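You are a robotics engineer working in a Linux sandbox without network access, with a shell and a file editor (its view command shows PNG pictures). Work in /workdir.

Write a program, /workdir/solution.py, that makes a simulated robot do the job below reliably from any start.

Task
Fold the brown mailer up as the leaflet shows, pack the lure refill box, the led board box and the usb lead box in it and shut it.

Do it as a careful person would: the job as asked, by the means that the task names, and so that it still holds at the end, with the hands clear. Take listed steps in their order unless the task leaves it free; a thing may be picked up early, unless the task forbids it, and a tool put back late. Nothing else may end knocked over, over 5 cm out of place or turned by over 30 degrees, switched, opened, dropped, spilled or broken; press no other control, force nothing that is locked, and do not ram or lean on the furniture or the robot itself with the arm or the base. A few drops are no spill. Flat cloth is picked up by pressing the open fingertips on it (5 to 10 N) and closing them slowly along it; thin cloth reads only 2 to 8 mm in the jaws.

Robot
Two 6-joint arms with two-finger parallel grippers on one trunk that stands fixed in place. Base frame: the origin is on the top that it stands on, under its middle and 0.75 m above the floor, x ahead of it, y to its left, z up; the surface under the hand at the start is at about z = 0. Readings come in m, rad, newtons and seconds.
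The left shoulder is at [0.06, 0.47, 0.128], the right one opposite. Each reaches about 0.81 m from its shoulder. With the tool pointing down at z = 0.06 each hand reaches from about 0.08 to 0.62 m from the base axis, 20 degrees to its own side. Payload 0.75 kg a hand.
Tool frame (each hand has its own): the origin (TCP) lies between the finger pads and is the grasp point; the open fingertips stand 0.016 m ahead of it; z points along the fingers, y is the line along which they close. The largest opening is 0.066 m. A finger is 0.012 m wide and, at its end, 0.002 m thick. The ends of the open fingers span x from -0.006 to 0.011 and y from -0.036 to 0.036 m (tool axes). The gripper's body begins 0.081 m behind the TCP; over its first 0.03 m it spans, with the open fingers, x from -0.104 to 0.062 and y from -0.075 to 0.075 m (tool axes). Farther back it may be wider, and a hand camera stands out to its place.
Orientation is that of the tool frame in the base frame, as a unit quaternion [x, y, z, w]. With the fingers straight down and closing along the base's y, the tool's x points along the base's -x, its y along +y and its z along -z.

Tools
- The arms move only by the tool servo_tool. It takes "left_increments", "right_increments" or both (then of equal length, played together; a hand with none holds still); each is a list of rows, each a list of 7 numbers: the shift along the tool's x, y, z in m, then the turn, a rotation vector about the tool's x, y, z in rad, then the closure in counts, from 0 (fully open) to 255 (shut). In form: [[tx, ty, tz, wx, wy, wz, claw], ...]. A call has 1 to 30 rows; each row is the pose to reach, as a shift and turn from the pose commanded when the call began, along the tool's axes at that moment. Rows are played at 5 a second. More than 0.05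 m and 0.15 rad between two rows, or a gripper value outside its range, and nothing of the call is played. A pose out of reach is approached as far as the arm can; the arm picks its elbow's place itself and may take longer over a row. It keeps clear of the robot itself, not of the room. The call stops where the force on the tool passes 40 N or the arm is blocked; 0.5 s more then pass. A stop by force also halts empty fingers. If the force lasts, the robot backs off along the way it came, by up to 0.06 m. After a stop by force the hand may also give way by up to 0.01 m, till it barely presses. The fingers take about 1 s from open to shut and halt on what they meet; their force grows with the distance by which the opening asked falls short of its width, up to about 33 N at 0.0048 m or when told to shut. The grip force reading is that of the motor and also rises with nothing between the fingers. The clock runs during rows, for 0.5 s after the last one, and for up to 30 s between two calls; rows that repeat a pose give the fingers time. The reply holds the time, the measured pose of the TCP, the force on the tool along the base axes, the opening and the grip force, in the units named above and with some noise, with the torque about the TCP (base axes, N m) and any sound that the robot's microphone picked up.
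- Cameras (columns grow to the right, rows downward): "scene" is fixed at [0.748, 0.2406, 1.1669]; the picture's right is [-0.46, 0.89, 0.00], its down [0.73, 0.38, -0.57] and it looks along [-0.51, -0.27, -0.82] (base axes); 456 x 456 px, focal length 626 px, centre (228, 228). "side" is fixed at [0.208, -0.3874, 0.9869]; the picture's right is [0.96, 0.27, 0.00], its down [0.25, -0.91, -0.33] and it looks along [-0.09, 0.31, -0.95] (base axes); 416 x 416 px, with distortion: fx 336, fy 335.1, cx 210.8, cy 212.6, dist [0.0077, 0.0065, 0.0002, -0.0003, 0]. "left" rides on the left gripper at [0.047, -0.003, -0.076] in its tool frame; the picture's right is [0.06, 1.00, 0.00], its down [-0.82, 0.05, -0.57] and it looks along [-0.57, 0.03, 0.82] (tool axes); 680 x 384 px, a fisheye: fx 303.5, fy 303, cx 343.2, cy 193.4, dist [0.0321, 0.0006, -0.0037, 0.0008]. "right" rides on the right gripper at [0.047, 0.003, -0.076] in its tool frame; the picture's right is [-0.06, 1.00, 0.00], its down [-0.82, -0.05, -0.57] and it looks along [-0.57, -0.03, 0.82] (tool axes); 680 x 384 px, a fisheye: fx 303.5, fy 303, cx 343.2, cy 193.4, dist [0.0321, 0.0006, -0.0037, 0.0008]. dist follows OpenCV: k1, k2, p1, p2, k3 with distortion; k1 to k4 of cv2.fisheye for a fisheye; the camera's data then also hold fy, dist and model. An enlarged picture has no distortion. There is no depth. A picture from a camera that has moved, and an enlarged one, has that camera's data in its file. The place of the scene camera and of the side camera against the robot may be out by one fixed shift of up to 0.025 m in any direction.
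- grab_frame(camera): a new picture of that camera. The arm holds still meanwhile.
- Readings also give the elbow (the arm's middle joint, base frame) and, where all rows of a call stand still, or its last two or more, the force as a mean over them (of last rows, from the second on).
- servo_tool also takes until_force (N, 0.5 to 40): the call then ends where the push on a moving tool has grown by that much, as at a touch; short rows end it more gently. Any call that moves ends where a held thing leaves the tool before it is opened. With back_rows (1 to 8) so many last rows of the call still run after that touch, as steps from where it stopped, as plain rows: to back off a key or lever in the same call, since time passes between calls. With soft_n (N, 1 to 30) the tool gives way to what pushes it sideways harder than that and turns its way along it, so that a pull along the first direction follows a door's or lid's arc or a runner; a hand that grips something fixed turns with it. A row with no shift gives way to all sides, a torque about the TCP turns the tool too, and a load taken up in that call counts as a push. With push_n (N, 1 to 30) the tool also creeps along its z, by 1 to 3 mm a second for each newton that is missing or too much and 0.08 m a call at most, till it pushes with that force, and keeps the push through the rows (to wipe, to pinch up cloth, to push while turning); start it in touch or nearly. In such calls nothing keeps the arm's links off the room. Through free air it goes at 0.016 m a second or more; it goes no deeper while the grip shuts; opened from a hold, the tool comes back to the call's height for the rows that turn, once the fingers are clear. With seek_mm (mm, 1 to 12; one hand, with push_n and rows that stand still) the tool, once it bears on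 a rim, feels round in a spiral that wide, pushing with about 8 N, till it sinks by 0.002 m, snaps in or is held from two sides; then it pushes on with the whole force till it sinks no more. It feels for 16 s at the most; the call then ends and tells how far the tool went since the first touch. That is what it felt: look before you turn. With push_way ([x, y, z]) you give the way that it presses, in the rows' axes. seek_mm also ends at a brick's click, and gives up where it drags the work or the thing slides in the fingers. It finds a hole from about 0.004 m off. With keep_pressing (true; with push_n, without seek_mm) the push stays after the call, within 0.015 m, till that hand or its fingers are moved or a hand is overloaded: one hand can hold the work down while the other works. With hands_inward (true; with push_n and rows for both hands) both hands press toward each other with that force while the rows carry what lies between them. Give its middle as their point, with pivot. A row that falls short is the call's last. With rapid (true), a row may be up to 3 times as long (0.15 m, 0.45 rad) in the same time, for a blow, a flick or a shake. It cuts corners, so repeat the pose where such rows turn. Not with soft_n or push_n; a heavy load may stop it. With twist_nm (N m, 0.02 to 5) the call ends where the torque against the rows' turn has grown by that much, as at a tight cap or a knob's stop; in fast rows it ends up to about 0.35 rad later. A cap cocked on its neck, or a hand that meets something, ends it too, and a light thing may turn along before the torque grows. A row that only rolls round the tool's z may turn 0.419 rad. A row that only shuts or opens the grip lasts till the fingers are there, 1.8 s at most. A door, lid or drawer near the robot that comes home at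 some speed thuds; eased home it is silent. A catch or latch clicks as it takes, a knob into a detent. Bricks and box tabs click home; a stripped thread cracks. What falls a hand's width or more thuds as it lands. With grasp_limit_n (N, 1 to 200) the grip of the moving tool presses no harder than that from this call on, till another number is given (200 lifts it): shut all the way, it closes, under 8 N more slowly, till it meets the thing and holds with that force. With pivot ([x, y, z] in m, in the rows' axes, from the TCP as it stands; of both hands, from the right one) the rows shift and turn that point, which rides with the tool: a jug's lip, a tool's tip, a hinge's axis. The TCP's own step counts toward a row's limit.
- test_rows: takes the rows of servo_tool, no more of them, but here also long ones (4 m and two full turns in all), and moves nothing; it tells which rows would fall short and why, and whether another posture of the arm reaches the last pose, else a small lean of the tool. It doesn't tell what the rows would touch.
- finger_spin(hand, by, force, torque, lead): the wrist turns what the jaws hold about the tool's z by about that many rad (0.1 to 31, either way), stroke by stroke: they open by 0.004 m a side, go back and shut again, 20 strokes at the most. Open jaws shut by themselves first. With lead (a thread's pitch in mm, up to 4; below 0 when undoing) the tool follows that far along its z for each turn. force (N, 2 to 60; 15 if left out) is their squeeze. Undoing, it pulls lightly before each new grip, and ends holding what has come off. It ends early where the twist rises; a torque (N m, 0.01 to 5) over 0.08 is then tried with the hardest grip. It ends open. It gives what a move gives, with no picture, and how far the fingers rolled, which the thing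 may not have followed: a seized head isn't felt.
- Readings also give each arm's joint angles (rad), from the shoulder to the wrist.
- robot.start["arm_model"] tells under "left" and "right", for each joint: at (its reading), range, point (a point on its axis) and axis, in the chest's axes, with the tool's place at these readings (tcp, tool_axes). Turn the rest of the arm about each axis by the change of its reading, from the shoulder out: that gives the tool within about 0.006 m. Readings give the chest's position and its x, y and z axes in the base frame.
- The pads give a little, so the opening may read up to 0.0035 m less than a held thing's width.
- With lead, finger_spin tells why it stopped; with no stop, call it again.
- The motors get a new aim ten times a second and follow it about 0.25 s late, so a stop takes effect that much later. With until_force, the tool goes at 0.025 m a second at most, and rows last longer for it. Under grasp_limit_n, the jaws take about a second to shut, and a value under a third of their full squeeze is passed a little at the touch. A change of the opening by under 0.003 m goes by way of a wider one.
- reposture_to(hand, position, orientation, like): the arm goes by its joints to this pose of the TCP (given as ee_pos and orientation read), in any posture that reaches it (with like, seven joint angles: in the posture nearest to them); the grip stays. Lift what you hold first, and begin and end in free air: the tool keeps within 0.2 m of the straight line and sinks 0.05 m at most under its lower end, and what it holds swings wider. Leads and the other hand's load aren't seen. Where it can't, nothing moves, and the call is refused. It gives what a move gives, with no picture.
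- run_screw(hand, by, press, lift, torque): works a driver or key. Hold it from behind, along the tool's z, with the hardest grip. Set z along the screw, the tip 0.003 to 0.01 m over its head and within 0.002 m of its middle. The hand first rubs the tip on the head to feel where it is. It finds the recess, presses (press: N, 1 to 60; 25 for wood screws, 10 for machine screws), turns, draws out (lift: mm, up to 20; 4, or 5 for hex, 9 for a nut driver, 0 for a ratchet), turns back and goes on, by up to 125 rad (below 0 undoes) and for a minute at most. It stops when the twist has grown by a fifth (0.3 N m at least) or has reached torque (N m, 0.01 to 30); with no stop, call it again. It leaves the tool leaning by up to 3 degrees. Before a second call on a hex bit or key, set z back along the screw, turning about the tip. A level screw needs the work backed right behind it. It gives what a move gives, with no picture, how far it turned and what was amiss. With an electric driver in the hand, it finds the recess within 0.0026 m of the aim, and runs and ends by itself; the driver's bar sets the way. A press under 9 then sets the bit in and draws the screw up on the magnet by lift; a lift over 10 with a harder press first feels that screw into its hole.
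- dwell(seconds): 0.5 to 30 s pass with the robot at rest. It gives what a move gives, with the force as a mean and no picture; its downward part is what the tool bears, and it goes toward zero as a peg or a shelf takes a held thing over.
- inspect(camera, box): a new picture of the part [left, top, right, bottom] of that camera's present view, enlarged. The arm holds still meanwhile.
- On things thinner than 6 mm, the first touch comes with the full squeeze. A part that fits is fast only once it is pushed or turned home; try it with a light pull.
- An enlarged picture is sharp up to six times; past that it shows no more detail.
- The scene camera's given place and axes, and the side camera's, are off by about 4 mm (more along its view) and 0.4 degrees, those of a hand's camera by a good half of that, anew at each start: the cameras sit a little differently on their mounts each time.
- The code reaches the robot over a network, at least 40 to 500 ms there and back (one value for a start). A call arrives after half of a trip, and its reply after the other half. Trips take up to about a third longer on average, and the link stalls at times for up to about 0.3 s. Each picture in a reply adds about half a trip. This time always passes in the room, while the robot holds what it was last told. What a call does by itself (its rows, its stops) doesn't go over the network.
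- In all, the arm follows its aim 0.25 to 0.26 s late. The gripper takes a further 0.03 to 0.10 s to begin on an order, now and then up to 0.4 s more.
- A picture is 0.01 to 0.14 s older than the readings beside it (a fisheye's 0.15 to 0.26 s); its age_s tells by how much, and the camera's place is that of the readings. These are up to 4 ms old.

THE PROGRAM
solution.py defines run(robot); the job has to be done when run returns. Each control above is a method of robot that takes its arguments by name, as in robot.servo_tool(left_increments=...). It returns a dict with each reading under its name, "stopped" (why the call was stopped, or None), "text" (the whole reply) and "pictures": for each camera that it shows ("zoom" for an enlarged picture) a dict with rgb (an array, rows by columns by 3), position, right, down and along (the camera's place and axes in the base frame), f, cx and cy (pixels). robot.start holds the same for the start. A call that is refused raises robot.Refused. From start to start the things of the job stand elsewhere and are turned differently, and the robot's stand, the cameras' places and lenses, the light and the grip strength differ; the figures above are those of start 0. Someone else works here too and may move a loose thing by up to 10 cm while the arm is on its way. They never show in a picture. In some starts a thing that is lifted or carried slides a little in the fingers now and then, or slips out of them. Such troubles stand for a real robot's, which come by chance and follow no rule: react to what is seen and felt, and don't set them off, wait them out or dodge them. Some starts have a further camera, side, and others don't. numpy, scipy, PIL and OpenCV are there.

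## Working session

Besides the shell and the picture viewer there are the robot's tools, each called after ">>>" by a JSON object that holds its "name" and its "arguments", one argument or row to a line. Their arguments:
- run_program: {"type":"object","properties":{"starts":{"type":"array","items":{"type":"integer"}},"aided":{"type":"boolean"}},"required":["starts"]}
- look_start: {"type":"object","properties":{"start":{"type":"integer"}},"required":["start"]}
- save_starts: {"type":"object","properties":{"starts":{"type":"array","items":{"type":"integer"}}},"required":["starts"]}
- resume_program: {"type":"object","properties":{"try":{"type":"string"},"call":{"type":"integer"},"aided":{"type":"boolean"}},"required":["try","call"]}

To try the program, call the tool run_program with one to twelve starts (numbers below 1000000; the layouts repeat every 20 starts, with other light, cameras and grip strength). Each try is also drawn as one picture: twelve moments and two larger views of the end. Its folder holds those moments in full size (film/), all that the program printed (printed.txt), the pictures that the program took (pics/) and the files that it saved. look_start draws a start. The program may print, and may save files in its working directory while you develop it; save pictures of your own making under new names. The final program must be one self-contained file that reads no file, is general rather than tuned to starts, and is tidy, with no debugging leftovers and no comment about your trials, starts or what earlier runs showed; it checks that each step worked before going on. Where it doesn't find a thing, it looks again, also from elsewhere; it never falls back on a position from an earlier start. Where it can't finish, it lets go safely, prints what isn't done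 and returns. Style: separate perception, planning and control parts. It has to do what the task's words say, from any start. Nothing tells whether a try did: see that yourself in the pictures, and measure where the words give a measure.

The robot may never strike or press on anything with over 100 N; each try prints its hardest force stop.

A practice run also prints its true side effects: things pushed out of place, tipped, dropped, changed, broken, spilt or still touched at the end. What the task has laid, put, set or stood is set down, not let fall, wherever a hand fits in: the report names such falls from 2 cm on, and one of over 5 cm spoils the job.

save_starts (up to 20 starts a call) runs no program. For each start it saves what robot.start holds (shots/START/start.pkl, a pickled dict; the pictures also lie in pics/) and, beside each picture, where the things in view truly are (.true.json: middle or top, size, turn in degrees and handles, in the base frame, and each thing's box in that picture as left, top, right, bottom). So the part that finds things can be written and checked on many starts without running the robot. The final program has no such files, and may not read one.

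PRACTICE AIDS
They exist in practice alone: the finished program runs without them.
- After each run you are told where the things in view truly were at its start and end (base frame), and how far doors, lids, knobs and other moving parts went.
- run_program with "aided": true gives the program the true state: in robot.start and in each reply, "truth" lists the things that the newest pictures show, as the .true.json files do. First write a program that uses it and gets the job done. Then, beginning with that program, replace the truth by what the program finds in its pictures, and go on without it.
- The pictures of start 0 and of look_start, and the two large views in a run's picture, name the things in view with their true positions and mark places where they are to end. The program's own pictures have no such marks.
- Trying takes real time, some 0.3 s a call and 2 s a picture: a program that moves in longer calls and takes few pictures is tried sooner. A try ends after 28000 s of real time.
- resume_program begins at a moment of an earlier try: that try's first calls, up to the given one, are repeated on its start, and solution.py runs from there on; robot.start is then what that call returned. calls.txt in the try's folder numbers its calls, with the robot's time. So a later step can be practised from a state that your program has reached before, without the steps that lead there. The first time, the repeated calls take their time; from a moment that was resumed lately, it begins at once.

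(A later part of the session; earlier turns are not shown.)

```bash
cd /workdir; cat src/e_tslides.py src/e_umoves.py src/f_control.py
```

```text
class Slides:
    """All places to which the mailer can be slid, on a grid through where it stands.

    It is led by its front wall; while that is too low to be pinched, it is dragged by a fingertip and cannot be turned.
    """

    STRIDE, TURNS, REGRIP = 20.0, 36, 400.0

    def __init__(self, shape, place, chains, room):
        self.chains, self.room = chains, room
        xs, ys = (np.arange(low, high, self.STRIDE) + (at - low) % self.STRIDE
                  for at, low, high in zip(place[:2, 3], (0, -330), (480, 330)))
        x, y, yaw = np.meshgrid(xs, ys, heading(place) + np.arange(self.TURNS) * 2 * np.pi / self.TURNS, indexing="ij")
        self.places = stack_poses(spin(2, yaw), np.stack([x, y, 0 * x], -1)).reshape(-1, 4, 4)
        start = np.abs(self.places - place).sum((1, 2)).argmin()
        gaps = room.card_gap(self.places, card_points(shape.frames))
        support = room.support(self.places, PANELS["floor"].outline)
        free = np.flatnonzero((gaps >= min(gaps[start] - 3, 12)) & (support >= min(support[start] - 3, 0)))
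        self.dragged = shape.degrees("front") < 44
        if self.dragged:
            self.strokes = presses(shape, (-40, 40), [20], 9, [0], range(0, 360, 120))
        else:
            self.strokes = pinches(shape, "front", (-40, 40), [], (-30, 0, 30))
        self.grips = list(itertools.product(chains, filter(self.strokes.sound, range(len(self.strokes.ways)))))
        nodes = np.full((len(self.grips) + 1, x.size), -1)
        nodes[-1, free] = 0
        for layer, (side, index) in zip(nodes, self.grips):
            q = chains[side].joints(self.places[free] @ self.strokes.tools[index, [0, 2], None])
            able = np.flatnonzero(joint_room(q).min(0) > 0.04)
            layer[free[able[room.arm_gap(chains[side], q[1, able], 30.0, coarse=True) > 10]]] = 0
        self.layers, self.cells = np.nonzero(nodes == 0)
        nodes[self.layers, self.cells] = np.arange(len(self.cells))
        self.resting = nodes[-1]
        graph = self.graph(nodes.reshape(-1, *x.shape), 1 + 2 * ramp(gaps, 35, 10))
        self.lengths, self.before = csgraph.dijkstra(graph, directed=False, indices=self.resting[start], return_predecessors=True)

    def graph(self, nodes, tightness):
        """Edges between neighbouring places under one grip, and from each grip to the mailer at rest."""
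        held, edges = nodes[:-1], []
        steps = list(itertools.product((-1, 0, 1), (-1, 0, 1), [0] if self.dragged else (-1, 0, 1)))
        for step in steps[len(steps) // 2 + 1:]:
            padded = np.pad(held, ((0, 0), (1, 1), (1, 1), (0, 0)), constant_values=-1)
            edges.append((np.roll(padded, step, (1, 2, 3))[:, 1:-1, 1:-1], self.STRIDE * np.linalg.norm(step)))
        costs = vec(*(self.REGRIP / 2 + 100 * self.strokes.costs[index] for _, index in self.grips))[:, None, None, None]
        edges.append((np.broadcast_to(nodes[-1], held.shape), costs))
        a, b, weights = [], [], []
        for neighbours, cost in edges:
            linked = (held >= 0) & (neighbours >= 0)
            a.append(held[linked])
            b.append(neighbours[linked])
            weights.append(np.broadcast_to(cost, held.shape)[linked] * tightness[self.cells[a[-1]]])
        return sparse.csr_matrix((np.concatenate(weights), (np.concatenate(a), np.concatenate(b))), (len(self.cells),) * 2)

    def toward(self, step, limit):
        """The first grip and its row of places on the way to where the step costs less than the limit, or None."""
        cells = np.flatnonzero(self.resting >= 0)
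        cells = cells[np.isfinite(self.lengths[self.resting[cells]]) & (self.lengths[self.resting[cells]] > 0)]
        cells = cells[step.room_left(self.room, self.places[cells]) > 12]
        cells = np.random.default_rng(0).permutation(cells)[:3000]
        if not len(cells):
            return None
        efforts = self.lengths[self.resting[cells]] / 900
        hopes = step.promise(self.chains, self.places[cells]) + efforts
        found = []
        for _ in range(40):
            i = hopes.argmin()
            if not np.isfinite(hopes[i]) or len(found) == 4:
                break
            place = self.places[cells[i]]
            plan = step.choose(self.chains, self.room, place, margin=6)
            if plan and plan.cost < limit:
                found.append((plan.cost + efforts[i], cells[i]))
            apart = np.linalg.norm((self.places[cells] - place)[:, :2] @ np.diag([140, 0, 0, 1.0]), axis=(1, 2))
            hopes = np.where(apart < 40, np.inf, hopes + 0.5 * ramp(apart, 130, 40) * (plan is None))
        if not found:
            return None
        way = [self.resting[min(found)[1]]]
        while self.before[way[-1]] >= 0:
            way.append(self.before[way[-1]])
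        way = list(itertools.takewhile(lambda node: self.layers[node] < len(self.grips), way[-2::-1]))
        (side, index), places = self.grips[self.layers[way[0]]], self.places[self.cells[way]]
        return Choice(0, side, self.strokes, index, self.chains[side].joints(places[0] @ self.strokes.tools[index])), places


# ---- What is to be done next, by the leaflet's order ----

EARS = [(ear, s) for ear in ("back ear", "front ear") for s in SIDES]
WINGS = [("wing", s) for s in SIDES]
Move = namedtuple("Move", "name crease step")


def side_holds(shape, push):
    """Holds on the flat side walls, far enough back to keep the floor from tipping over its front edge."""
    return presses(shape, (-158, -145, -115, 115, 145, 158), (0, 24, 46), push, (0, 24, 36, 48))


def front_holds(shape, places, course):
    return pinches(shape, "front", places, course, range(-48, 49, 12))


def rocking(shape, s, degrees):
    """The course on which a hand that holds the front wall tilts the mailer, so that a finger can go in under side s."""
    return [("rock", shape.rocked(s, degrees), NO_FORCE), ("down", shape, NO_FORCE)]


PRIES = [Pry(2, 6.5, 2, 9, 15), Pry(3, 5, 3, 9, 15), Pry(1, 6.5, 2, 10, 15), Pry(3, 7.5, 3, 7.5, 15)]


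def lifting_front(shape, tries):
    """The fingers keep off the front wall's notch."""
    start = shape.degrees("front")
    lean, grip = (45, 25) if start > 32 else (52, 16)
    pry = PRIES[tries % len(PRIES)] if start < 6 else Pry(0, grip, 0, grip, 15)
    return Step(scissors(shape, "front", (-62, -30, 30, 62), lean, pry))


def overfolding_front(shape, tries):
    return Step(cracks(shape, "front", (-45, 0, 45), min(146 + 4 * tries, 154)))


def lifting_lid(shape, tries, s):
    """Raise back wall and lid together by a wing's far corner, where the back wall's crease is the first to give."""
    spots, level = {0: (72, s * 90)}, shape.but({"tipped": 0})
    if shape.degrees("back") >= 15 and not shape.folds.get("tipped"):
        return Step(pushes(shape, "back", 96, ["lid", *WINGS], spots, (46, 52), 5), side_holds(shape, 16))
    lifted = level.but({"back": max(shape.degrees("back") + 8, 24)})
    holds = then_press_floor(front_holds(shape, (-60, -30, 30, 60), rocking(level, s, 12)), level, 16)
    return Step(pushes(level, "back", 96, ["lid", *WINGS], spots, (46, 52), 5, lifted), holds)


def overfolding_back(shape, tries, s):
    """The fingers take the lid by a wing and then move to its root, so that its own crease holds."""
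    spots = {65: (72, s * 95), 115: (22, s * 62)}
    return Step(pushes(shape, "back", min(147 + 2 * tries, 151), ["lid", *WINGS], spots, (38, 48, 58, 68), 10), side_holds(shape, 16))


def folding_ear(shape, tries, name):
    """Fold an ear so far that it rests square; one that stands out would bar the side wall's way."""
    ear, s = name
    if ear == "front ear":
        strokes = clasps(shape, name, min(165 + 4 * tries, 172), 36, FRONT_Y - 30, (60, 75, 90, 105), 3)
    else:
        spots = {0: (40, -s * (BACK_Y + 30)), 120: (42, -s * (BACK_Y + 24))}
        strokes = pushes(shape, name, min(163 + 4 * tries, 171), [name], spots, (44, 51, 58), 3, follows=(0.3, 0.45, 0.6), gives=12)
    holds = presses(shape, -s * vec(0, 60, 120), (-25, 25), 16)
    holds.costs += np.abs(holds.ways.x) / 400
    return Step(strokes, holds)


def righting_back(shape, tries, s):
    """The side wall's top strip can only cap the ears of walls that stand upright."""
    strokes = pushes(shape, "back", 98, ["lid", *WINGS], {0: (72, s * 95)}, (20, 38, 56), rest=84)
    return Step(strokes, presses(shape, (-120, -45, 45, 120), [-20], 16))


def rolling(shape, tries, s):
    """The front wall leans out while the side rises, or its ear would bar the way; then it is led upright."""
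    inner, places = ("inner", s), s * vec(30, 45, 60)
    course = [("down", shape.but({"front": min(shape.degrees("front"), 73)}), -8 * Z), ("lead", shape.but({"front": 90}), -8 * Z)]
    if shape.at(inner, PANELS[inner].length, 0)[2] > 32:
        return Step(rolls(shape, s), front_holds(shape, places, course))
    lifted = shape.but({("outer", s): 14, ("top", s): 6, inner: 6})
    return Step(rolls(shape, s, lifted), front_holds(shape, places, rocking(shape, s, 11 if is_rolled(shape, -s) else 8.5) + course))


def folding_wing(shape, tries, s):
    holds = front_holds(shape, (-60, -46, 46, 60), [("down", shape.but({"front": 90}), -8 * Z)])
    return Step(clasps(shape, ("wing", s), min(160 + 5 * tries, 170), 40, LID_Y + 50, (0, 15, 30, 45), 10), holds)


def folding_tuck(shape, tries):
    """The flap is folded only so far that it springs back against the front wall, which keeps the lid shut."""
    angle = 90 + 10 * tries
    course = [("fold", led, NO_FORCE) for led in shape.toward({"tuck": angle}, 7)[1:]]
    course += [("back", led, NO_FORCE) for led in shape.but({"tuck": angle}).toward({"tuck": settled(angle)}, 4)[1:]]
    holds = presses(shape, (-89, 89), (0, 18), 14, (36, 48, 60), level=WALL + CARD)
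    return Step(pinches(shape, "tuck", (-40, 0, 40), course, range(-60, 61, 15)), holds)


def closing(shape, tries):
    return Step(closes(shape, min(5 * tries, 10)), backstops(shape) if lid_angle(shape) < TUCKED else None)


def packing(shape, parcel, level, place, chains, room):
    """The most comfortable way to lift the box at this place, that place (which may be turned about), and the step to stow it."""
    trial = stows(shape, parcel, level, GRASPS)
    strokes = picks(parcel, GRASPS[[trial.sound(i) for i in range(len(GRASPS))]])
    options = [(pick, turned) for turned in (place, place @ planar(0, 0, np.pi))
               for chain in chains.values() for pick in Step.playable(strokes, chain, turned)]
    for pick, turned in sorted(options, key=lambda option: option[0].cost):
        chain = chains[pick.side]
        if room.arm_gap(chain, chain.joints(pose(p=35 * Z) @ turned @ strokes.tools[pick.index]), OPEN).min() > 0:
            return pick, turned, Stowing(stows(shape, parcel, level, strokes.ways[[pick.index]]), pick.side, place)
    raise Trouble(f"the {parcel.name} is out of reach")


def bend(shape, s):
    return shape.degrees(("top", s)) + shape.degrees(("inner", s))


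def is_rolled(shape, s):
    return shape.degrees(("outer", s)) > 80 and bend(shape, s) > 165


class Agenda:
    """Tells which moves are due for a shape. A crease that has been tried is let off with a little less each time."""

    def __init__(self):
        self.tries = Counter()

    def short(self, shape, crease, name, degrees, leeway=1.5):
        return shape.degrees(crease) < degrees - leeway * self.tries[name, crease]

    def move(self, name, crease, step, *more):
        return Move((name, crease), crease, lambda shape: step(shape, self.tries[name, crease], *more))

    def walls(self, shape):
        """The moves of which one is due for the four walls to stand; none when they do."""
        short, move = functools.partial(self.short, shape), self.move
        if all(shape.degrees(ear) < 45 for ear in EARS):
            if shape.degrees("back") < 3 and short("front", "lift", 58):
                return [move("lift", "front", lifting_front)]
            if shape.degrees("back") < 3 and short("front", "overfold", 84, 8):
                return [move("overfold", "front", overfolding_front)]
            if short("back", "lift", 32) or shape.folds.get("tipped"):
                return [move("lift", "back", lifting_lid, s) for s in SIDES]
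            if short("back", "overfold", 84, 6):
                return [move("overfold", "back", overfolding_back, s) for s in SIDES]
        open_sides = [s for s in SIDES if not is_rolled(shape, s)]
        loose = [ear for ear in EARS if ear[1] in open_sides and short(ear, "fold", 81)]
        if loose:
            return [move("fold", ear, folding_ear, ear) for ear in loose if ear[0] == "back ear" or ("back ear", ear[1]) not in loose]
        if len(open_sides) == 2 and short("back", "right", 83, 3):
            return [move("right", "back", righting_back, s) for s in SIDES]
        return [move("roll", ("inner", s), rolling, s) for s in open_sides]

    def lid(self, shape):
        """The moves of which one is due for the lid to be shut with wings and flap inside; none when it is."""
        if lid_angle(shape) >= 86:
            return []
        if lid_angle(shape) < 35:
            loose = [wing for wing in WINGS if self.short(shape, wing, "fold", 88)]
            if loose:
                return [self.move("fold", wing, folding_wing, wing[1]) for wing in loose]
            if self.short(shape, "tuck", "fold", 30):
                return [self.move("fold", "tuck", folding_tuck)]
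        return [self.move("close", "lid", closing)]


# ======================================================================================
# Control
# ======================================================================================

class Slipped(Trouble):
    """What a hand carried has left it."""


Row = namedtuple("Row", "q opening force squeeze", defaults=(NO_FORCE, 0.0))


class Servo:
    """One soft arm: turns wanted joint angles into commands that allow for sag, friction and a push."""

    FRICTION = vec(4, 14, 8.5, 4, 4.5, 4.5) * 1e-3
    STIFFNESS = vec(100, 265, 227, 30, 37, 20) * 1e3
    SAG = vec(0, 42, 28, 40, 30, 0) * 1e-6

    def __init__(self, side, reading):
        self.side, self.chain = side, Chain(side)
        self.read(reading)
        self.command = pose(np.diag([-1.0, 1, -1]), self.read_pose[:3, 3])
        self.bias, self.slack, self.friction = np.zeros(6), np.zeros(6), self.FRICTION.copy()
        self.aim, self.grip, self.push, self.squeeze = self.read_q, OPEN, NO_FORCE, 0.0
        self.asked, self.loaded = OPEN, False

    def read(self, reading):
        side = self.side
        self.read_pose = pose(Rotation.from_quat(reading[side + "_orientation"]).as_matrix(),
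                              1000 * np.array(reading[side + "_ee_pos"]))
        self.read_q = self.joints_for(self.read_pose)
        self.opening = 1000 * reading[side + "_opening"]
        self.force = np.array(reading.get(side + "_mean force", reading[side + "_force"]))

    def joints_for(self, read_pose):
        return solve_joints(inverse(self.chain.nominal) @ read_pose)

    @property
    def q(self):
        return self.read_q + self.chain.zeros

    @property
    def tool(self):
        return self.chain.tool(self.q)

    @property
    def wanted(self):
        """The true joint angles that the last row asked for."""
        return self.aim + self.chain.zeros

    @property
    def row(self):
        return Row(self.wanted, self.grip, self.push, self.squeeze)

    def halt(self):
        """Take note that the robot has dropped the command and stands where it is."""
        self.command, self.aim, self.push = self.read_pose, self.read_q, NO_FORCE
        self.take_up_slack()

    def droop(self, q, force=NO_FORCE):
        """How far the command must lead the joints to carry the hand, and how far to push with this force."""
        T, elbow, wrist, hinges = links(q)
        origins = np.array([0 * elbow, 0 * elbow, elbow, wrist, wrist, wrist])
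        weight = np.cross(hinges, apply(T, -120 * Z) - origins)[:, 2]
        return self.SAG * weight + self.bias, np.cross(hinges, apply(T, TIP * Z) - origins) @ force / self.STIFFNESS

    def commands(self, rows):
        """The rows with the pose to command for each; rows are repeated where one step would be too long.

        A joint's friction opposes its motion or, while it stands, any change of the push.
        """
        out, before, pushed, last = [], self.aim if self.push.any() else self.read_q, self.push, self.command
        for row in rows:
            q = row.q - self.chain.zeros
            sag, strain = self.droop(q, row.force)
            self.slack = np.clip(self.slack + (q - before + 0.4 * self.droop(q, row.force - pushed)[1]) / 0.0015, -1, 1)
            T = self.chain.nominal @ links(q + sag + strain + self.friction * self.slack)[0]
            step = difference(last, T)
            count = int(max(np.linalg.norm(step[:3]) / 47, np.linalg.norm(step[3:]) / 0.143)) + 1
            out += [(row, nudged(last, step * (i + 1) / count)) for i in range(count)]
            before, pushed, last = q, row.force, T
        return out

    def closure(self, row):
        """The gripper's count for a row. Small changes are left out, as the jaws would open to make them."""
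        asked = 0 if self.loaded else float(np.clip(row.opening - row.squeeze, 0, OPEN))
        if abs(asked - self.asked) > 3.5 or asked in (0, OPEN):
            self.asked = asked
        return 255 * (1 - self.asked / OPEN)

    def lead(self):
        return wrap(self.joints_for(self.command) - self.read_q) - self.droop(self.read_q)[0]

    def learn(self, q_before):
        """After a move through free air, bring sag and friction nearer to what the joints did."""
        miss = (self.lead() - self.friction * self.slack) * (np.abs(self.slack) > 0.99)
        miss = np.clip(miss, -0.01, 0.01) * (np.abs(self.read_q - q_before) > 0.002)
        self.bias += 0.35 * miss
        self.friction = np.clip(self.friction + 0.2 * miss * self.slack, 0.5 * self.FRICTION, 1.6 * self.FRICTION)
        self.take_up_slack()

    def take_up_slack(self):
        self.slack = np.clip(self.lead() / self.friction, -1, 1)


class Driver:
    """Plays paths on the robot and keeps its latest readings."""

    def __init__(self, robot):
        self.robot = robot
        self.arms = {side: Servo(side, robot.start) for side in SHOULDERS}
        self.heard = ""

    def note(self, reply):
        for arm in self.arms.values():
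            arm.read(reply)
        return reply

    def play(self, side, rows, free=False, **options):
        """Play the rows; tells whether the arm got through all of them."""
        arm = self.arms[side]
        commands = arm.commands(rows)
        for part in np.array_split(np.arange(len(commands)), -(-len(commands) // 30)):
            (chunk, poses), q_before = zip(*(commands[i] for i in part)), arm.read_q
            steps = [inverse(arm.command) @ T for T in poses]
            increments = [[*(T[:3, 3] / 1000).tolist(), *rotvec(T).tolist(), arm.closure(row)] for T, row in zip(steps, chunk)]
            reply = self.note(self.robot.servo_tool(**{side + "_increments": increments}, **options))
            self.heard += reply["text"]
            arm.command, arm.aim = poses[-1], chunk[-1].q - arm.chain.zeros
            arm.grip, arm.push, arm.squeeze = chunk[-1][1:]
            other_row, parted = self.arms[OTHER[side]].row, re.search(r"row (\d+).*left the tool", reply["text"])
            if cut_short := reply["stopped"] or "out of reach" in reply["text"]:
                for halted in self.arms.values() if reply["stopped"] else [arm]:
                    halted.halt()
            if arm.loaded and (parted or arm.opening < 25):
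                arm.loaded = False
                raise Slipped(f"a box has slipped out of the {side} hand")
            if parted:
                # Card that merely shifts between the fingers ends a call too.
                rest = [row for row, _ in commands[part[0] + int(parted[1]):]]
                if other_row.force.any():
                    self.play(OTHER[side], [other_row])
                return not rest or self.play(side, rest, **options)
            if cut_short:
                return False
        if free:
            arm.learn(q_before)
        return True

    def swing(self, side, waypoints, opening, squeeze=0.0):
        """Move through free air, straight in joint space from waypoint to waypoint."""
        arm = self.arms[side]
        path = joint_path([arm.wanted, *waypoints], 40, 0.13)
        rows = [Row(q, now, NO_FORCE, squeeze) for q, now in zip(path, openings_along(path, arm.grip, opening))]
        return self.play(side, rows[1:], free=True)

    def follow(self, side, keys, stride=12.0, hold=0, **options):
        """Move the tool in straight lines through the keys."""
        arm = self.arms[side]
        keys = dense([Key(arm.chain.tool(arm.wanted), arm.grip, arm.push, arm.squeeze), *keys], stride, 0.1)[1:]
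        rows = [Row(arm.chain.joints(key.tool), *key[1:]) for key in keys]
        return self.play(side, rows + rows[-1:] * hold, **options)
```

```bash
cd /workdir; cat src/g_bench.py src/h_job.py
```

```text
RAISED = vec(0, -0.6, 1.6, 0, 2.05, 0)
CREDIBLE, SPOTTED = 0.7, 0.5


class Bench:
    """Moves the arms about safely and looks at things; holds what is known of the scene.

    mailer is the mailer as it should be now, and seen as it was last measured; level is how high it is filled.
    """

    def __init__(self, robot):
        self.robot, self.driver = robot, Driver(robot)
        self.arms = self.driver.arms
        self.calibration, self.room, self.mailer, self.seen = Calibration(), None, None, None
        self.firsts = {name: View(picture, name, self.arms[name].read_q if name in SHOULDERS else None)
                       for name, picture in robot.start["pictures"].items()}
        self.fixed = [name for name in self.firsts if name not in SHOULDERS]
        self.first_hands = [arm.tool[:3, 3] for arm in self.arms.values()]
        self.level = CARD
        self.rng = np.random.default_rng(1)

    @property
    def chains(self):
        return {side: arm.chain for side, arm in self.arms.items()}

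    @property
    def shape(self):
        return Shape(self.mailer.folds)

    @property
    def card(self):
        return card_points(self.mailer.frames())

    # ---- Travelling ----

    def surroundings(self, side, other_at=None):
        other = self.arms[OTHER[side]]
        q, opening = other_at or (other.q, other.opening)
        return Surroundings(self.arms[side].chain, self.room, self.card, Body(other.chain, q[None], opening))

    def routes(self, goals, order, clearance):
        """Waypoints for the arms if they go to their goals (posture and opening) in this order, or None."""
        ways = {}
        for side in order:
            arm, (goal, opening) = self.arms[side], goals[side]
            around = self.surroundings(side, goals[OTHER[side]] if ways else None)
            ways[side] = around.route(arm.wanted, goal, (arm.grip, opening), clearance + 22 * arm.loaded)
            if ways[side] is None:
                return None
        return ways

    def travel(self, goals, clearances=(25, 8)):
        """Bring one arm or both to their goals; tells whether there was a way."""
        options = itertools.product(clearances, itertools.permutations(goals))
        ways = next(filter(None, (self.routes(goals, order, clearance) for clearance, order in options)), None)
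        for side, waypoints in (ways or {}).items():
            if not self.driver.swing(side, waypoints, goals[side][1]):
                self.back_off(side)
                return False
        return ways is not None

    def back_off(self, side, opening=None):
        """Draw a hand back along its fingers and a little up."""
        arm = self.arms[side]
        tool, opening = arm.tool, arm.opening if opening is None else opening
        drawn = nudged(tool, vec(*(10 * Z - 45 * tool[:3, 2]), 0, 0, 0))
        self.driver.follow(side, [Key(tool, opening), Key(drawn if joint_room(arm.chain.joints(drawn)) > -0.1 else tool, opening)])

    def parked(self, side):
        """The arm drawn up high, out of the scene camera's way and with its own camera toward the mailer."""
        chain, middle = self.arms[side].chain, self.mailer.place[:3, 3]
        way, swerves = middle - SHOULDERS[side], vec(0, -0.5, 0.5, -1, 1)
        q = RAISED + np.outer(np.clip(np.arctan2(way[1], way[0]) + swerves, -2.1, 2.1), np.eye(6)[0])
        way = middle - chain.tool(q)[:, :3, 3]
        q[:, 5] = wrap(q[:, 0] - np.arctan2(way[:, 1], way[:, 0]))
        eye = self.calibration.camera(self.firsts["scene"])[:3, 3]
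        balls = np.concatenate([chain.spheres(q), (chain.tool(q) @ vec((0, 0, -40, 1), (0, 0, -120, 1)).T)[:, :3].swapaxes(1, 2)], 1) - eye
        misses = np.linalg.norm(np.cross(balls[:, :, None], unit(self.card[::25] - eye)), axis=-1)
        return q[np.argmin(np.mean(misses.min(1) < 75, 1) + 0.06 * np.abs(swerves))]

    def is_parked(self, side):
        arm = self.arms[side]
        return np.abs(arm.wanted - self.parked(side)).max() < 0.3 and arm.grip == OPEN

    def park(self, *sides):
        for _ in range(3):
            goals = {side: (self.parked(side), OPEN) for side in sides if not self.is_parked(side)}
            if not goals or self.travel(goals):
                return
            for side in goals:
                self.back_off(side)
        raise Trouble("an arm finds no way out")

    # ---- Looking ----

    def pixels(self, source, points):
        """Where the points would now lie in a camera's whole picture, and that picture's size."""
        whole = self.firsts[source]
        camera = whole.pose
        if source in SHOULDERS:
            camera = self.arms[source].tool @ inverse(Chain(source).tool(whole.read_q)) @ whole.read_pose
        return whole.project(points, camera), vec(*whole.size)

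    def shoot(self, source, points=None):
        """A view from a camera; enlarged round the points, if any are given and they leave room for that."""
        pixels, size = self.pixels(source, np.zeros((1, 3)) if points is None else points)
        low, high = pixels.min(0), pixels.max(0)
        half = max(0.56 * (high - low).max(), 40)
        if points is None or half > 0.55 * size.min():
            picture = self.robot.grab_frame(camera=source)["pictures"][source]
        else:
            half = min(half, size.min() / 2)
            middle = np.clip((low + high) / 2, half, size - half)
            box = [int(v) for v in (*(middle - half), *(middle + half))]
            picture = self.robot.inspect(camera=source, box=box)["pictures"]["zoom"]
        view = View(picture, source, self.arms[source].read_q if source in SHOULDERS else None)
        view.pose = self.calibration.camera(view)
        view.hide_robot([(arm.chain, arm.q, arm.opening, arm.loaded) for arm in self.arms.values()], source)
        return view

    def glance(self, sources, *creases):
        """Measure the mailer with these cameras as the arms stand; tells whether it and the creases were made out."""
        sight = measure([self.shoot(source, self.card) for source in sources], self.mailer, self.seen)
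        if sight.share < CREDIBLE or sight.doubtful(creases):
            return False
        self.mailer = self.seen = sight.mailer
        return True

    def make_out(self, views):
        """The best fit to the views: of the mailer as expected, tipped the other way, moved far, or near the best so far."""
        def better(guess, before):
            return max(sight, measure(views, guess, before), key=lambda sight: sight.share)

        sight = measure(views, self.mailer, self.seen)
        if sight.share < 0.85 and 0 < self.mailer.folds["back"] < rad(60):
            sight = better(self.mailer.folded({"tipped": not self.mailer.folds.get("tipped")}), self.seen)
        if sight.share < 0.6:
            found = relocate(views, self.mailer)
            sight = better(found, self.seen.moved(found.place))
        return better(sight.mailer, sight.mailer) if sight.share < 0.85 else sight

    def observe(self, *creases):
        """Measure the mailer with the arms out of the way, and from elsewhere till the creases are certain."""
        self.park(*SHOULDERS)
        views = [self.shoot(source, self.card) for source in ("scene", *SHOULDERS)]
        for attempt in range(5):
            sight = self.make_out(views)
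            if sight.share >= CREDIBLE:
                self.mailer = sight.mailer
                if not sight.doubtful(creases) or attempt >= 2:
                    self.seen = self.mailer
                    return
            points = self.card[CARD_PANELS == NAMES.index((sight.doubtful(creases) or ["floor"])[0])]
            views.append(self.peer(points, [view.pose[:3, 3] for view in views], self.card))
        raise Trouble("the mailer cannot be made out")

    def peer(self, points, eyes, framed):
        """A hand camera's view of the points, from a free place that shows them and is far from the eyes used so far."""
        options = []
        for side, chain in self.chains.items():
            q = viewpoints(chain, points.mean(0), (260, 380), (0, 60), 300, self.rng)[:25]
            for posture in q[self.surroundings(side).gaps(q, OPEN) > 50] if len(q) else ():
                eye = apply(chain.tool(posture), CAMERA_AT)
                shown = np.mean(first_hit(self.mailer.frames(), eye, points)[1] > 0.98)
                options.append((shown * min(cdist([eye], eyes).min(), 250), side, posture))
        for _, side, posture in sorted(options, key=lambda option: -option[0])[:4]:
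            if self.travel({side: (posture, OPEN)}, (25,)):
                view = self.shoot(side, framed)
                self.park(side)
                return view
        raise Trouble("no hand can get a better look")

    def is_inside(self, places):
        return box_gap(apply(inverse(self.mailer.place), places[..., :3, 3])[..., :2], vec(OUTER_X, BACK_Y)) < 0

    def support(self, places):
        """The height of what a small box would stand on at these places."""
        on_board = box_gap(apply(inverse(self.room.board), places[..., :3, 3])[..., :2], BOARD_SIZE[:2] / 2) < 0
        return np.where(self.is_inside(places), self.level, BOARD_SIZE[2] * on_board)

    def locate(self, parcel, near):
        """The place of a small box; the search widens round a pose, with ever more views."""
        region = near[:3, 3] * vec(1, 1, 0) + rim_spots(vec(130, 130), 0, 20, 3)
        views = [self.shoot(source, region) for source in self.fixed]
        for attempt, reach in enumerate((130, 200, 200, 300, 300)):
            if attempt == 1:
                self.park(*SHOULDERS)
                views = [self.shoot(source) for source in self.firsts]
            elif attempt:
                views.append(self.peer(region, [view.pose[:3, 3] for view in views], None))
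            found = find_parcel(views, parcel, near, reach, self.support)
            if found.score > SPOTTED:
                return found.place
        raise Trouble(f"the {parcel.name} is not to be found")

    # ---- Getting to know the scene ----

    def survey(self):
        """Draw the arms up, find blank, board and leaflet, and calibrate arms and cameras against the blank."""
        for side, arm in self.arms.items():
            self.driver.swing(side, [np.append(arm.q[0], RAISED[1:])], OPEN)
        for _ in range(3):
            views = [self.shoot(source) for source in self.fixed]
            self.mailer = self.seen = Mailer(self.search(views, find_blank, "the mailer's blank"))
            for side in SHOULDERS:
                self.driver.swing(side, [self.parked(side)], OPEN)
                views.append(self.shoot(side))
            self.furnish(views)
            if self.calibrate():
                for view in views:
                    view.pose = self.calibration.camera(view)
                return self.furnish(views)
        raise Trouble("the cameras cannot be calibrated against the blank")

    def search(self, views, finder, what):
        """The place of a thing; while the views don't show it, the raised hands look round and add more."""
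        for waist, side in [*itertools.product((0, 0.9, -0.9, 1.9, -1.9), SHOULDERS), (None, None)]:
            found = finder(views)
            if found.score > (0.6 if side else 0.4):
                return found.place
            if side:
                inward = -np.sign(SHOULDERS[side][1])
                self.driver.swing(side, [np.append(np.clip(inward + waist, -2.15, 2.15), RAISED[1:])], OPEN)
                views.append(self.shoot(side))
        raise Trouble(f"{what} is not to be found")

    def furnish(self, views):
        board = self.search(views, functools.partial(find_board, blank=self.mailer), "the board")
        leaflet = self.search(views, functools.partial(find_leaflet, blank=self.mailer), "the leaflet")
        self.room = Room(self.mailer.place, board, leaflet, self.first_hands)

    def calibrate(self):
        """Look at the flat blank from many postures; tells whether all went well and the blank lay still."""
        def use(view):
            self.calibration.sight(view, self.mailer)
            self.mailer = self.seen = self.calibration.solve(self.mailer)
            for name, arm in self.arms.items():
                arm.chain = Chain(name, self.calibration.errors[name])

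        self.calibration = Calibration()
        for source in self.fixed:
            use(self.shoot(source, self.card))
        for side, arm in self.arms.items():
            visited = []
            while self.calibration.count(side) < 7 and len(visited) < self.calibration.count(side) + 5:
                visited.append(self.fresh_viewpoint(side, visited))
                if self.travel({side: (visited[-1], OPEN)}, (25,)):
                    use(self.shoot(side))
            self.park(side)
        before = self.mailer
        return min(map(self.calibration.count, SHOULDERS)) == 7 and self.glance(self.fixed) and before.offset(self.mailer) < 5

    def fresh_viewpoint(self, side, visited):
        """A free posture that shows the blank and differs most from the visited ones."""
        chain, around = self.arms[side].chain, self.surroundings(side)
        targets = apply(self.mailer.place, self.rng.uniform((-70, -20, 0), (70, 110, 0), (3000, 3)))
        farthest = 300 if visited else 380
        q = viewpoints(chain, targets, (farthest - 110, farthest), (0, 55), len(targets), self.rng)
        scale = vec(3, 2, 2, 1.5, 1.5, 0.7)
        novelty = cdist(q * scale, np.array(visited) * scale).min(1) if visited else -np.abs(q - self.parked(side)).sum(1)
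        for candidate in q[np.argsort(-np.minimum(novelty, 2.2) - 0.2 * self.rng.random(len(q)))]:
            if around.gaps(candidate[None], OPEN)[0] > 55:
                return candidate
        raise Trouble(f"the {side} hand cannot get a look at the blank")


# ======================================================================================
# The job
# ======================================================================================

COMFORTABLE = 2.0


class Job(Bench):
    """Plans each move, plays it, and looks whether it worked."""

    def __init__(self, robot):
        super().__init__(robot)
        self.agenda = Agenda()

    def prepare(self, moves):
        """One of the moves and a plan for it; where all are awkward or impossible, the mailer is slid first."""
        for slid in range(6):
            best, steps = None, []
            for move in moves:
                steps.append(move.step(self.shape))
                plan = steps[-1].choose(self.chains, self.room, self.mailer.place)
                if plan and plan.cost < COMFORTABLE + 0.5 * slid:
                    return move, plan
                if plan and (best is None or plan.cost < best[1].cost):
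                    best = move, plan
            if slid == 5:
                break
            slides = Slides(self.shape, self.mailer.place, self.chains, self.room)
            way = next(filter(None, (slides.toward(step, best[1].cost - 0.4 if best else np.inf) for step in steps)), None)
            if way is None:
                break
            self.slide(*way)
        if best is None:
            raise Trouble(f"the arms cannot get at the mailer to {' '.join(map(str, moves[0].name))}")
        return best

    def hover(self, *choices):
        """Bring the hands to where their strokes begin and look; tells whether the mailer is still as planned for."""
        planned = self.mailer
        goals = {choice.side: (choice.joints[0], choice.strokes.openings[0]) for choice in choices}
        self.park(*(SHOULDERS.keys() - goals.keys()))
        if not self.travel(goals, (25,)):
            self.park(*goals)
            if not self.travel(goals):
                self.observe()
                return False
        eyes = [OTHER[side] if self.arms[side].loaded else side for side in goals]
        if not self.glance(eyes) and not self.glance([*eyes, *self.fixed]):
            self.observe()
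            if planned.offset(self.mailer) > 12 or not self.travel(goals):
                return False
        return planned.offset(self.mailer) < 12

    def play(self, choice, *legs, stride=9.0, **options):
        keys = choice.keys(self.mailer.place, *legs)
        return not keys or self.driver.follow(choice.side, keys, stride, **options)

    def take(self, choice):
        """From hovering to the first touch and the grip; a pinch has to feel the card."""
        arm = self.arms[choice.side]
        return (self.play(choice, "hover", "near", hold=1) and self.play(choice, "set")
                and self.play(choice, "grip", hold=1, grasp_limit_n=choice.strokes.grip[0])
                and (arm.grip != CARD or 0.3 < arm.opening < 8))

    def let_go(self, choice):
        self.play(choice, "back", "open", "leave")

    def slide(self, grip, places):
        """Take hold of the mailer and slide it through the places."""
        if not self.hover(grip):
            return
        arm = self.arms[grip.side]
        if self.take(grip):
            keys = [grip.keys(pose(p=Z) @ place, "grip")[0] for place in places]
            self.driver.follow(grip.side, keys, 16)
            reached = places[np.argmin([np.abs(difference(key.tool, arm.tool)) @ vec(1, 1, 1, 100, 100, 100) for key in keys])]
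            self.mailer = self.mailer.moved(reached)
            self.seen = self.seen.moved(blend(reached, places[0], 0.4 * arm.push.any()))
        self.let_go(grip)
        self.check([grip.side], "front")

    def check(self, sides, crease):
        if not self.glance([*sides, "scene"], crease):
            self.observe(crease)

    def stroke(self, work, hold):
        """Play a stroke, with the other hand holding the mailer if need be; tells whether nothing stopped it."""
        def holder(leg, **options):
            return hold is None or self.play(hold, leg, **options)

        strokes = work.strokes
        if not ((hold is None or self.take(hold)) and holder("rock", stride=6, hold=2) and self.take(work)
                and holder("down", stride=6) and holder("shift", stride=12) and self.play(work, "raise")
                and holder("lead", stride=6) and self.play(work, "fold", hold=2, grasp_limit_n=strokes.grip[1])):
            return False
        if work.keys(self.mailer.place, "finish"):
            self.let_go(hold)
            self.mailer, hold = Mailer(self.mailer.place, strokes.shape_after("fold").folds), self.park(hold.side)
            if not self.play(work, "finish", stride=6, hold=4):
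                return False
        if strokes.wait:
            self.robot.dwell(seconds=strokes.wait)
        self.let_go(work)
        if hold:
            self.let_go(hold)
        return True

    def carry_out(self, moves):
        """Make one of the moves and measure what came of it; gives the move."""
        for _ in range(4):
            move, (_, work, hold) = self.prepare(moves)
            choices = [work] if hold is None else [hold, work]
            if not self.hover(*choices):
                continue
            if not self.stroke(work, hold):
                for choice in choices[::-1]:
                    self.back_off(choice.side, max(self.arms[choice.side].opening, choice.strokes.openings[-1]))
            self.mailer = Mailer(self.mailer.place, work.strokes.shape_after("leave").folds)
            self.check([choice.side for choice in choices], move.crease)
            return move
        raise Trouble("the hands cannot get to the mailer")

    def work_off(self, due):
        """Make moves till none is due."""
        while moves := due(self.shape):
            if self.agenda.tries[moves[0].name] >= 9:
                raise Trouble(f"it does not work to {' '.join(map(str, moves[0].name))}")
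            self.agenda.tries[self.carry_out(moves).name] += 1

    # ---- Packing ----

    def fetch(self, parcel, pick, planned):
        """Look at the box once more from above and lift it; gives where it stood, or None if it is not in the hand."""
        side, arm = pick.side, self.arms[pick.side]
        self.park(OTHER[side])
        if not self.travel({side: (pick.joints[0], OPEN)}):
            return None
        found = find_parcel([self.shoot(side)], parcel, planned, 24, self.support)
        place = min((found.place, found.place @ planar(0, 0, np.pi)), key=lambda place: np.abs(place - planned).sum())
        if found.score < SPOTTED or joint_room(arm.chain.joints(pick.keys(place, "set")[0].tool)) < -0.05:
            return None
        self.driver.follow(side, pick.keys(place, "hover", "near"), hold=1)
        if self.driver.follow(side, pick.keys(place, "set"), 8, hold=1):
            self.driver.follow(side, pick.keys(place, "grip"), hold=3, grasp_limit_n=pick.strokes.grip[0])
            arm.loaded = abs(arm.opening + 1.5 - parcel.size[0]) < 8
        if not arm.loaded:
            self.back_off(side, OPEN)
            return None
        self.driver.follow(side, pick.keys(place, "leave"))
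        return place

    def set_down(self, side, down, opened):
        self.driver.follow(side, down, 8, hold=1)
        self.arms[side].loaded = False
        self.driver.follow(side, opened, 14)

    def put_back(self, pick, place):
        if self.travel({pick.side: (pick.joints[0], OPEN)}):
            self.set_down(pick.side, pick.keys(place, "grip"), pick.keys(place, "set") + pick.keys(place, "hover"))

    def stow(self, step):
        """Carry the box that is in the hand to the mailer and set it down in it; tells whether that could be done."""
        for _ in range(3):
            plan = step.choose(self.chains, self.room, self.mailer.place)
            if plan and self.hover(plan.work):
                put, place = plan.work, self.mailer.place
                self.set_down(put.side, put.keys(place, "hover", "near", "set"), put.keys(place, "open", "leave"))
                return True
        return False

    def pack(self, parcel):
        """Put a box into the mailer, on top of those that are there."""
        near = self.room.board
        for _ in range(6):
            near = self.locate(parcel, near)
            if self.is_inside(near):
                return
            pick, near, step = packing(self.shape, parcel, self.level, near, self.chains, self.room)
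            self.prepare([Move(("pack", parcel.name), None, lambda shape: step)])
            try:
                place = self.fetch(parcel, pick, near)
                if place is not None:
                    if self.stow(step):
                        self.level += parcel.size[2]
                        return
                    self.put_back(pick, place)
            except Slipped:
                near = self.arms[pick.side].tool
                self.back_off(pick.side, OPEN)
        raise Trouble(f"the {parcel.name} cannot be packed")
```

```bash
cd /workdir; cat harness.py exp.py lg; ls runs | tail -12; ls runs/041_start4 | head -50
```

```text
"""dev harness: from harness import *; b=begin(robot[,run,n]); mark(b,name)"""
import os
os.environ.setdefault('OMP_NUM_THREADS','1')
from dev import *
import dev,builtins,time,traceback
def log(*a):
    with open('out.txt','a') as f: builtins.print(*a,file=f)
dev.print=log
def short(n): return ''.join(w[0] for w in n.split()).upper()
def self_heard(r): return {k:v for k,v in r.items() if 'sound' in k or 'hear' in k or 'micro' in k}
class Spy:
    def __init__(s,robot,n=0):
        s.robot=robot; s.start=robot.start; s.Refused=robot.Refused; s.n=n; s.truth={}; s.see(robot.start); s.t=robot.start.get('time',0); s.verbose=True
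    def see(s,r):
        for t in s.truth.values(): t['old']=True
        for t in r.get('truth',[]): s.truth[t['name'].replace('brown mailer ','')]=dict(t,n=s.n)
    def __getattr__(s,name):
        def f(**k):
            s.n+=1; r=s.last=getattr(s.robot,name)(**k); s.see(r); s.t=r.get('time',s.t)
            if name in('servo_tool','dwell'):
                ex=[l for l in r['text'].split('\n') if not l.startswith(('time','left_','right_','chest','left joints','right joints','stops so far'))]
                if self_heard(r): log('   HEARD',s.n,self_heard(r))
                if ex: log('   TEXT',s.n,[e[:170] for e in ex])
            return r
        return f
    def angles(s):
        if 'brown mailer' not in s.truth: return ''
        m=s.truth['brown mailer']
        return '| '+' '.join(f"{short(n)}={t['now']:.0f}{'?' if t.get('n',0)<s.n-3 else ''}" for n,t in sorted(s.truth.items()) if 'now' in t and abs(t['now'])>1.5)+f" | {[round(1000*c) for c in m['centre']]} {m['yaw']:.0f} t{m['tilt']}"
def mark(b,name):
    r=b.robot; b.robot=b.driver.robot=None
    os.makedirs('st',exist_ok=True); pickle.dump((b,r.truth),open(f'st/{r.n}.pkl','wb')); b.robot=b.driver.robot=r
    log(f'== {name} call {r.n} t={r.t:.0f} cpu={time.process_time():.0f}',r.angles())
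def begin(robot,run=None,n=0,cls=None):
    r=Spy(robot,n)
    if run is None: return (cls or Bench)(r)
    b,tr=pickle.load(open(glob.glob(f'/workdir/runs/{run}*/st/{n}.pkl')[0],'rb')); r.truth={**tr,**r.truth}
    b.robot=b.driver.robot=r
    if cls: b.__class__=cls
    return b
def keep(b,v,name,m=None,k=1):
    cv2.imwrite(name+'.png',overlay(v,m,k) if m else v.rgb[:,:,::-1].astype(np.uint8)); pickle.dump((v,b.mailer,dict(b.robot.truth)),open(name+'.pkl','wb'))
def snap(b,name,cam='scene',at=(0,20,40),r=190):
    v=b.shoot(cam,apply(b.mailer.place,at),r); keep(b,v,name); return v
def show(b,side,tag='',finger=0):
    a=b.arms[side]; M=b.mailer.place; T=a.tool
    log(f'[{b.robot.n}] {tag} {side[0]} tip',apply(inverse(M)@T,(0,finger*a.opening/2,TIP)).round(1),'err',(M[:3,:3].T@(T[:3,3]-a.chain.tool(a.wanted)[:3,3])).round(1),'F',(M[:3,:3].T@a.force).round(0),'op',round(a.opening,1))
def plan(b,strokes,holds=None):
    t=time.process_time(); strokes=list(strokes); holds=list(holds) if holds else None
    r=choose(strokes,holds,b.chains,b.room,b.mailer.place)
    if r is None: log('NO PLAN',[len(reachable(strokes,c,b.mailer.place)) for c in b.chains.values()],sum(bool(s.sound) for s in strokes)); raise Trouble('no plan')
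    for c in r:
        if c: log('  plan',c.side,round(c.cost,2),c.stroke.notes,round(time.process_time()-t,1))
    return r
def stepwise(b,c,cuts,tag='',finger=0,stride=10.):
    keys=c.stroke.placed(b.mailer.place); b.travel(c.side,c.joints[0],keys[0].opening); i=1
    for j in list(cuts)+[len(keys)]:
        ok=b.driver.follow(c.side,keys[i:j],stride); show(b,c.side,f'{tag}{j-1}',finger); i=j
        if not ok: return False
    return True
LONG={'front':'front wall','back':'back wall','lid':'lid','tuck':'tuck flap','front ear':'front ear','back ear':'back ear','wing':'lid wing','outer':'outer wall','top':'wall top','inner':'inner wall'}
def tname(n): return LONG[n] if isinstance(n,str) else ('left ','right ')[n[1]>0]+LONG[n[0]]
def true_folds(b):
    for c in b.fixed: b.robot.grab_frame(camera=c)
    b.mailer=b.mailer.folded({n:rad(b.robot.truth[tname(n)]['now']) for n in CREASES if tname(n) in b.robot.truth}); log('  truth',b.robot.angles())
from harness import *
def notes(c): w=c.strokes.ways; return c.side[0].upper()+':'+','.join(f'{n[:3]}={w[n][c.index]:g}' for n in w.dtype.names)
def _gs(v):
    d=dict(v.__dict__); d['rgb']=d['rgb'].astype(np.uint8)
    for k in('light','brown','green'): d.pop(k,None)
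    return d
def _ss(v,d):
    v.__dict__.update(d); v.rgb=v.rgb.astype(np.float32); s=cv2.GaussianBlur(v.rgb,(0,0),0.8)+8
    v.light=np.log(s.mean(2)); v.brown=np.log(s[...,0]/s[...,2]); v.green=np.log(s[...,1]/np.sqrt(s[...,0]*s[...,2]))
View.__getstate__=_gs; View.__setstate__=_ss
def _gr(r): d=dict(r.__dict__); d.pop('fields',None); return d
Room.__getstate__=_gr
_measure=dev.measure; LAST={}
def spy_measure(V,m,s0):
    s=_measure(V,m,s0); LAST.update(V=V,m=m,s0=s0,s=s); return s
dev.measure=spy_measure
def believed(m): return ' '.join(f'{short(tname(c))}={np.degrees(a):.0f}' for c,a in m.folds.items() if a and c!='tipped')+' TIPPED'*bool(m.folds.get('tipped'))
class Dev(Job):
    loud={'fold','finish','grip','rock','down','raise','lead','shift'}; snaps=False
    def report(b,tag,m0,creases=()):
        tr=b.robot.truth; n=b.robot.n; s=LAST['s']
        pickle.dump((LAST['V'],LAST['m'],LAST['s0'],s.mailer,dict(tr)),open(f'o{n}.pkl','wb'))
        bad=[f"{short(tname(c))}={np.degrees(s.mailer.folds[c]):.0f}/{tr[tname(c)]['now']:.0f}" for c in CREASES if tr.get(tname(c),{}).get('n',0)>n-len(LAST['V']) and abs(np.degrees(s.mailer.folds[c])-tr[tname(c)]['now'])>4]
        log(f'  [{n}] {tag} sh{s.share:.2f} mv',xyt(inverse(m0.place)@s.mailer.place),*(['BAD',*bad] if bad else []),*[f'{short(tname(c))}~{d:.0f}' for c,d in s.doubts.items() if d>12 or c in creases])
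    def observe(b,*names):
        m=b.mailer
        try: Job.observe(b,*names)
        finally: b.report('seen',m,names)
    def glance(b,src,*names):
        m=b.mailer; s=Job.glance(b,src,*names); b.report('glance'+'' if s else 'NO',m,names); return s
    def prepare(b,moves):
        t=time.process_time(); mv,p=Job.prepare(b,moves)
        log(' plan',mv.name,round(p.cost,2),*[notes(c) for c in p[1:] if c],f'{time.process_time()-t:.0f}s'); return mv,p
    def slide(b,grip,places):
        log(' slide',notes(grip),xyt(places[0]),'->',xyt(places[-1]),len(places)); Job.slide(b,grip,places)
    def travel(b,goals,*a):
        r=Job.travel(b,goals,*a)
        if not r: log('  no travel',list(goals),a)
        return r
    def play(b,c,*legs,**o):
        n=b.robot.n; r=Job.play(b,c,*legs,**o)
        if b.robot.n==n: return r
        if not r or set(legs)&b.loud: show(b,c.side,'+'.join(legs)+('' if r else ' STOPPED'))
        if {'fold','finish','raise','lead','shift','down'}&set(legs) and b.snaps: b.snap()
        return r
    def snap(b,cam='scene'):
        v=b.shoot(cam,apply(b.mailer.place,[(x,y,z) for x in(-150,150) for y in(-80,80) for z in (0,120)])); cv2.imwrite(f'f{b.robot.n}.png',v.rgb[:,:,::-1].astype(np.uint8)); log('    snap',b.robot.n,b.robot.angles())
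    def carry_out(b,moves):
        mv=Job.carry_out(b,moves); b.done=getattr(b,'done',[])+[mv.name]; mark(b,believed(b.mailer))
        if b.done.count(mv.name)>=b.patience.get(mv.name,b.patience.get(mv.name[0],4)): b.stuck=mv.name
        return mv
    patience={('lift','front'):6,'roll':2}; stuck=None
    def work_off(b,due):
        def d(shape):
            m=due(shape)
            if m and m[0].name==b.stuck: raise Trouble('dev: stuck')
            return m
        return Job.work_off(b,d)
    def search(b,views,finder,what):
        def f(V):
            t=time.process_time(); r=finder(V); log('  find',what,len(V),round(r.score,2),xyt(r.place),f'{time.process_time()-t:.0f}s'); return r
        return Job.search(b,views,f,what)
    def tp(b,parcel):
        t=b.robot.truth.get(parcel.name); return t and (vec(*t['centre'])*1000).round(1).tolist()+[round(t['yaw']),'age',b.robot.n-t['n']]
    def locate(b,parcel,near):
        n=b.robot.n; r=Job.locate(b,parcel,near); log('  locate',parcel.name,xyt(r),r[2,3].round(1),'calls',b.robot.n-n,'true',b.tp(parcel)); return r
    def fetch(b,parcel,pick,planned):
        r=Job.fetch(b,parcel,pick,planned); log(f'  [{b.robot.n}] fetch',notes(pick),None if r is None else xyt(r),'op',round(b.arms[pick.side].opening,1),'true',b.tp(parcel)); return r
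    def set_down(b,side,down,opened):
        b.driver.follow(side, down, 8, hold=1); show(b,side,'down'); b.snap()
        b.arms[side].loaded = False
        b.driver.follow(side, opened, 14); b.snap()
    def key(b): return '/workdir/my/cal/%s.pkl'%'_'.join(f'{v:.0f}' for v in b.firsts['scene'].read_pose[:3,3])
    def store(b): pickle.dump((b.calibration,b.room,b.mailer,{s:(a.bias,a.friction) for s,a in b.arms.items()}),open(b.key(),'wb'))
    def survey(b):
        if not os.path.exists(b.key()): Job.survey(b); return b.store()
        for side,arm in b.arms.items(): b.driver.swing(side,[np.append(arm.q[0],RAISED[1:])],OPEN)
        b.calibration,b.room,b.mailer,S=pickle.load(open(b.key(),'rb')); b.seen=b.mailer
        for s,a in b.arms.items(): a.chain=Chain(s,b.calibration.errors[s]); a.bias,a.friction=S[s]
    def calibrate(b):
        r=Job.calibrate(b); log('  calibrated',r,xyt(b.mailer.place),[b.calibration.count(s) for s in b.calibration.errors]); return r
def resume(robot,run,n): return begin(robot,run,n,Dev)
def guarded(f):
    def run(robot):
        try: f(robot)
        except Exception: log(traceback.format_exc()[-1200:])
    return run
#!/bin/bash
# lg RUN START [from-pattern]
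grep -v "^  File\|^    [a-z~^]* *[~^]\|^    [a-rt-z]\|^    self\|^Traceback" runs/$1_start$2/out.txt | sed -n "/${3:-.}/,\$p" | cut -c1-${W:-170}
036_start4
036_start8
037_start4
037_start8
038_start4
038_start8
039_start4
039_start8
040_start4
040_start8
041_start4
041_start8
calls.txt
f10.png
f12.png
f129.png
f131.png
f133.png
f149.png
f151.png
f153.png
f169.png
f171.png
f173.png
f22.png
f24.png
f34.png
f36.png
f46.png
f48.png
f58.png
f68.png
f77.png
f91.png
film
film.png
o100.pkl
o103.pkl
o107.pkl
o109.pkl
o112.pkl
o119.pkl
o123.pkl
o139.pkl
o143.pkl
o15.pkl
o159.pkl
o163.pkl
o17.pkl
o179.pkl
o27.pkl
o29.pkl
o39.pkl
o41.pkl
o5.pkl
o51.pkl
o53.pkl
o61.pkl
o63.pkl
o71.pkl
o73.pkl
o81.pkl
```

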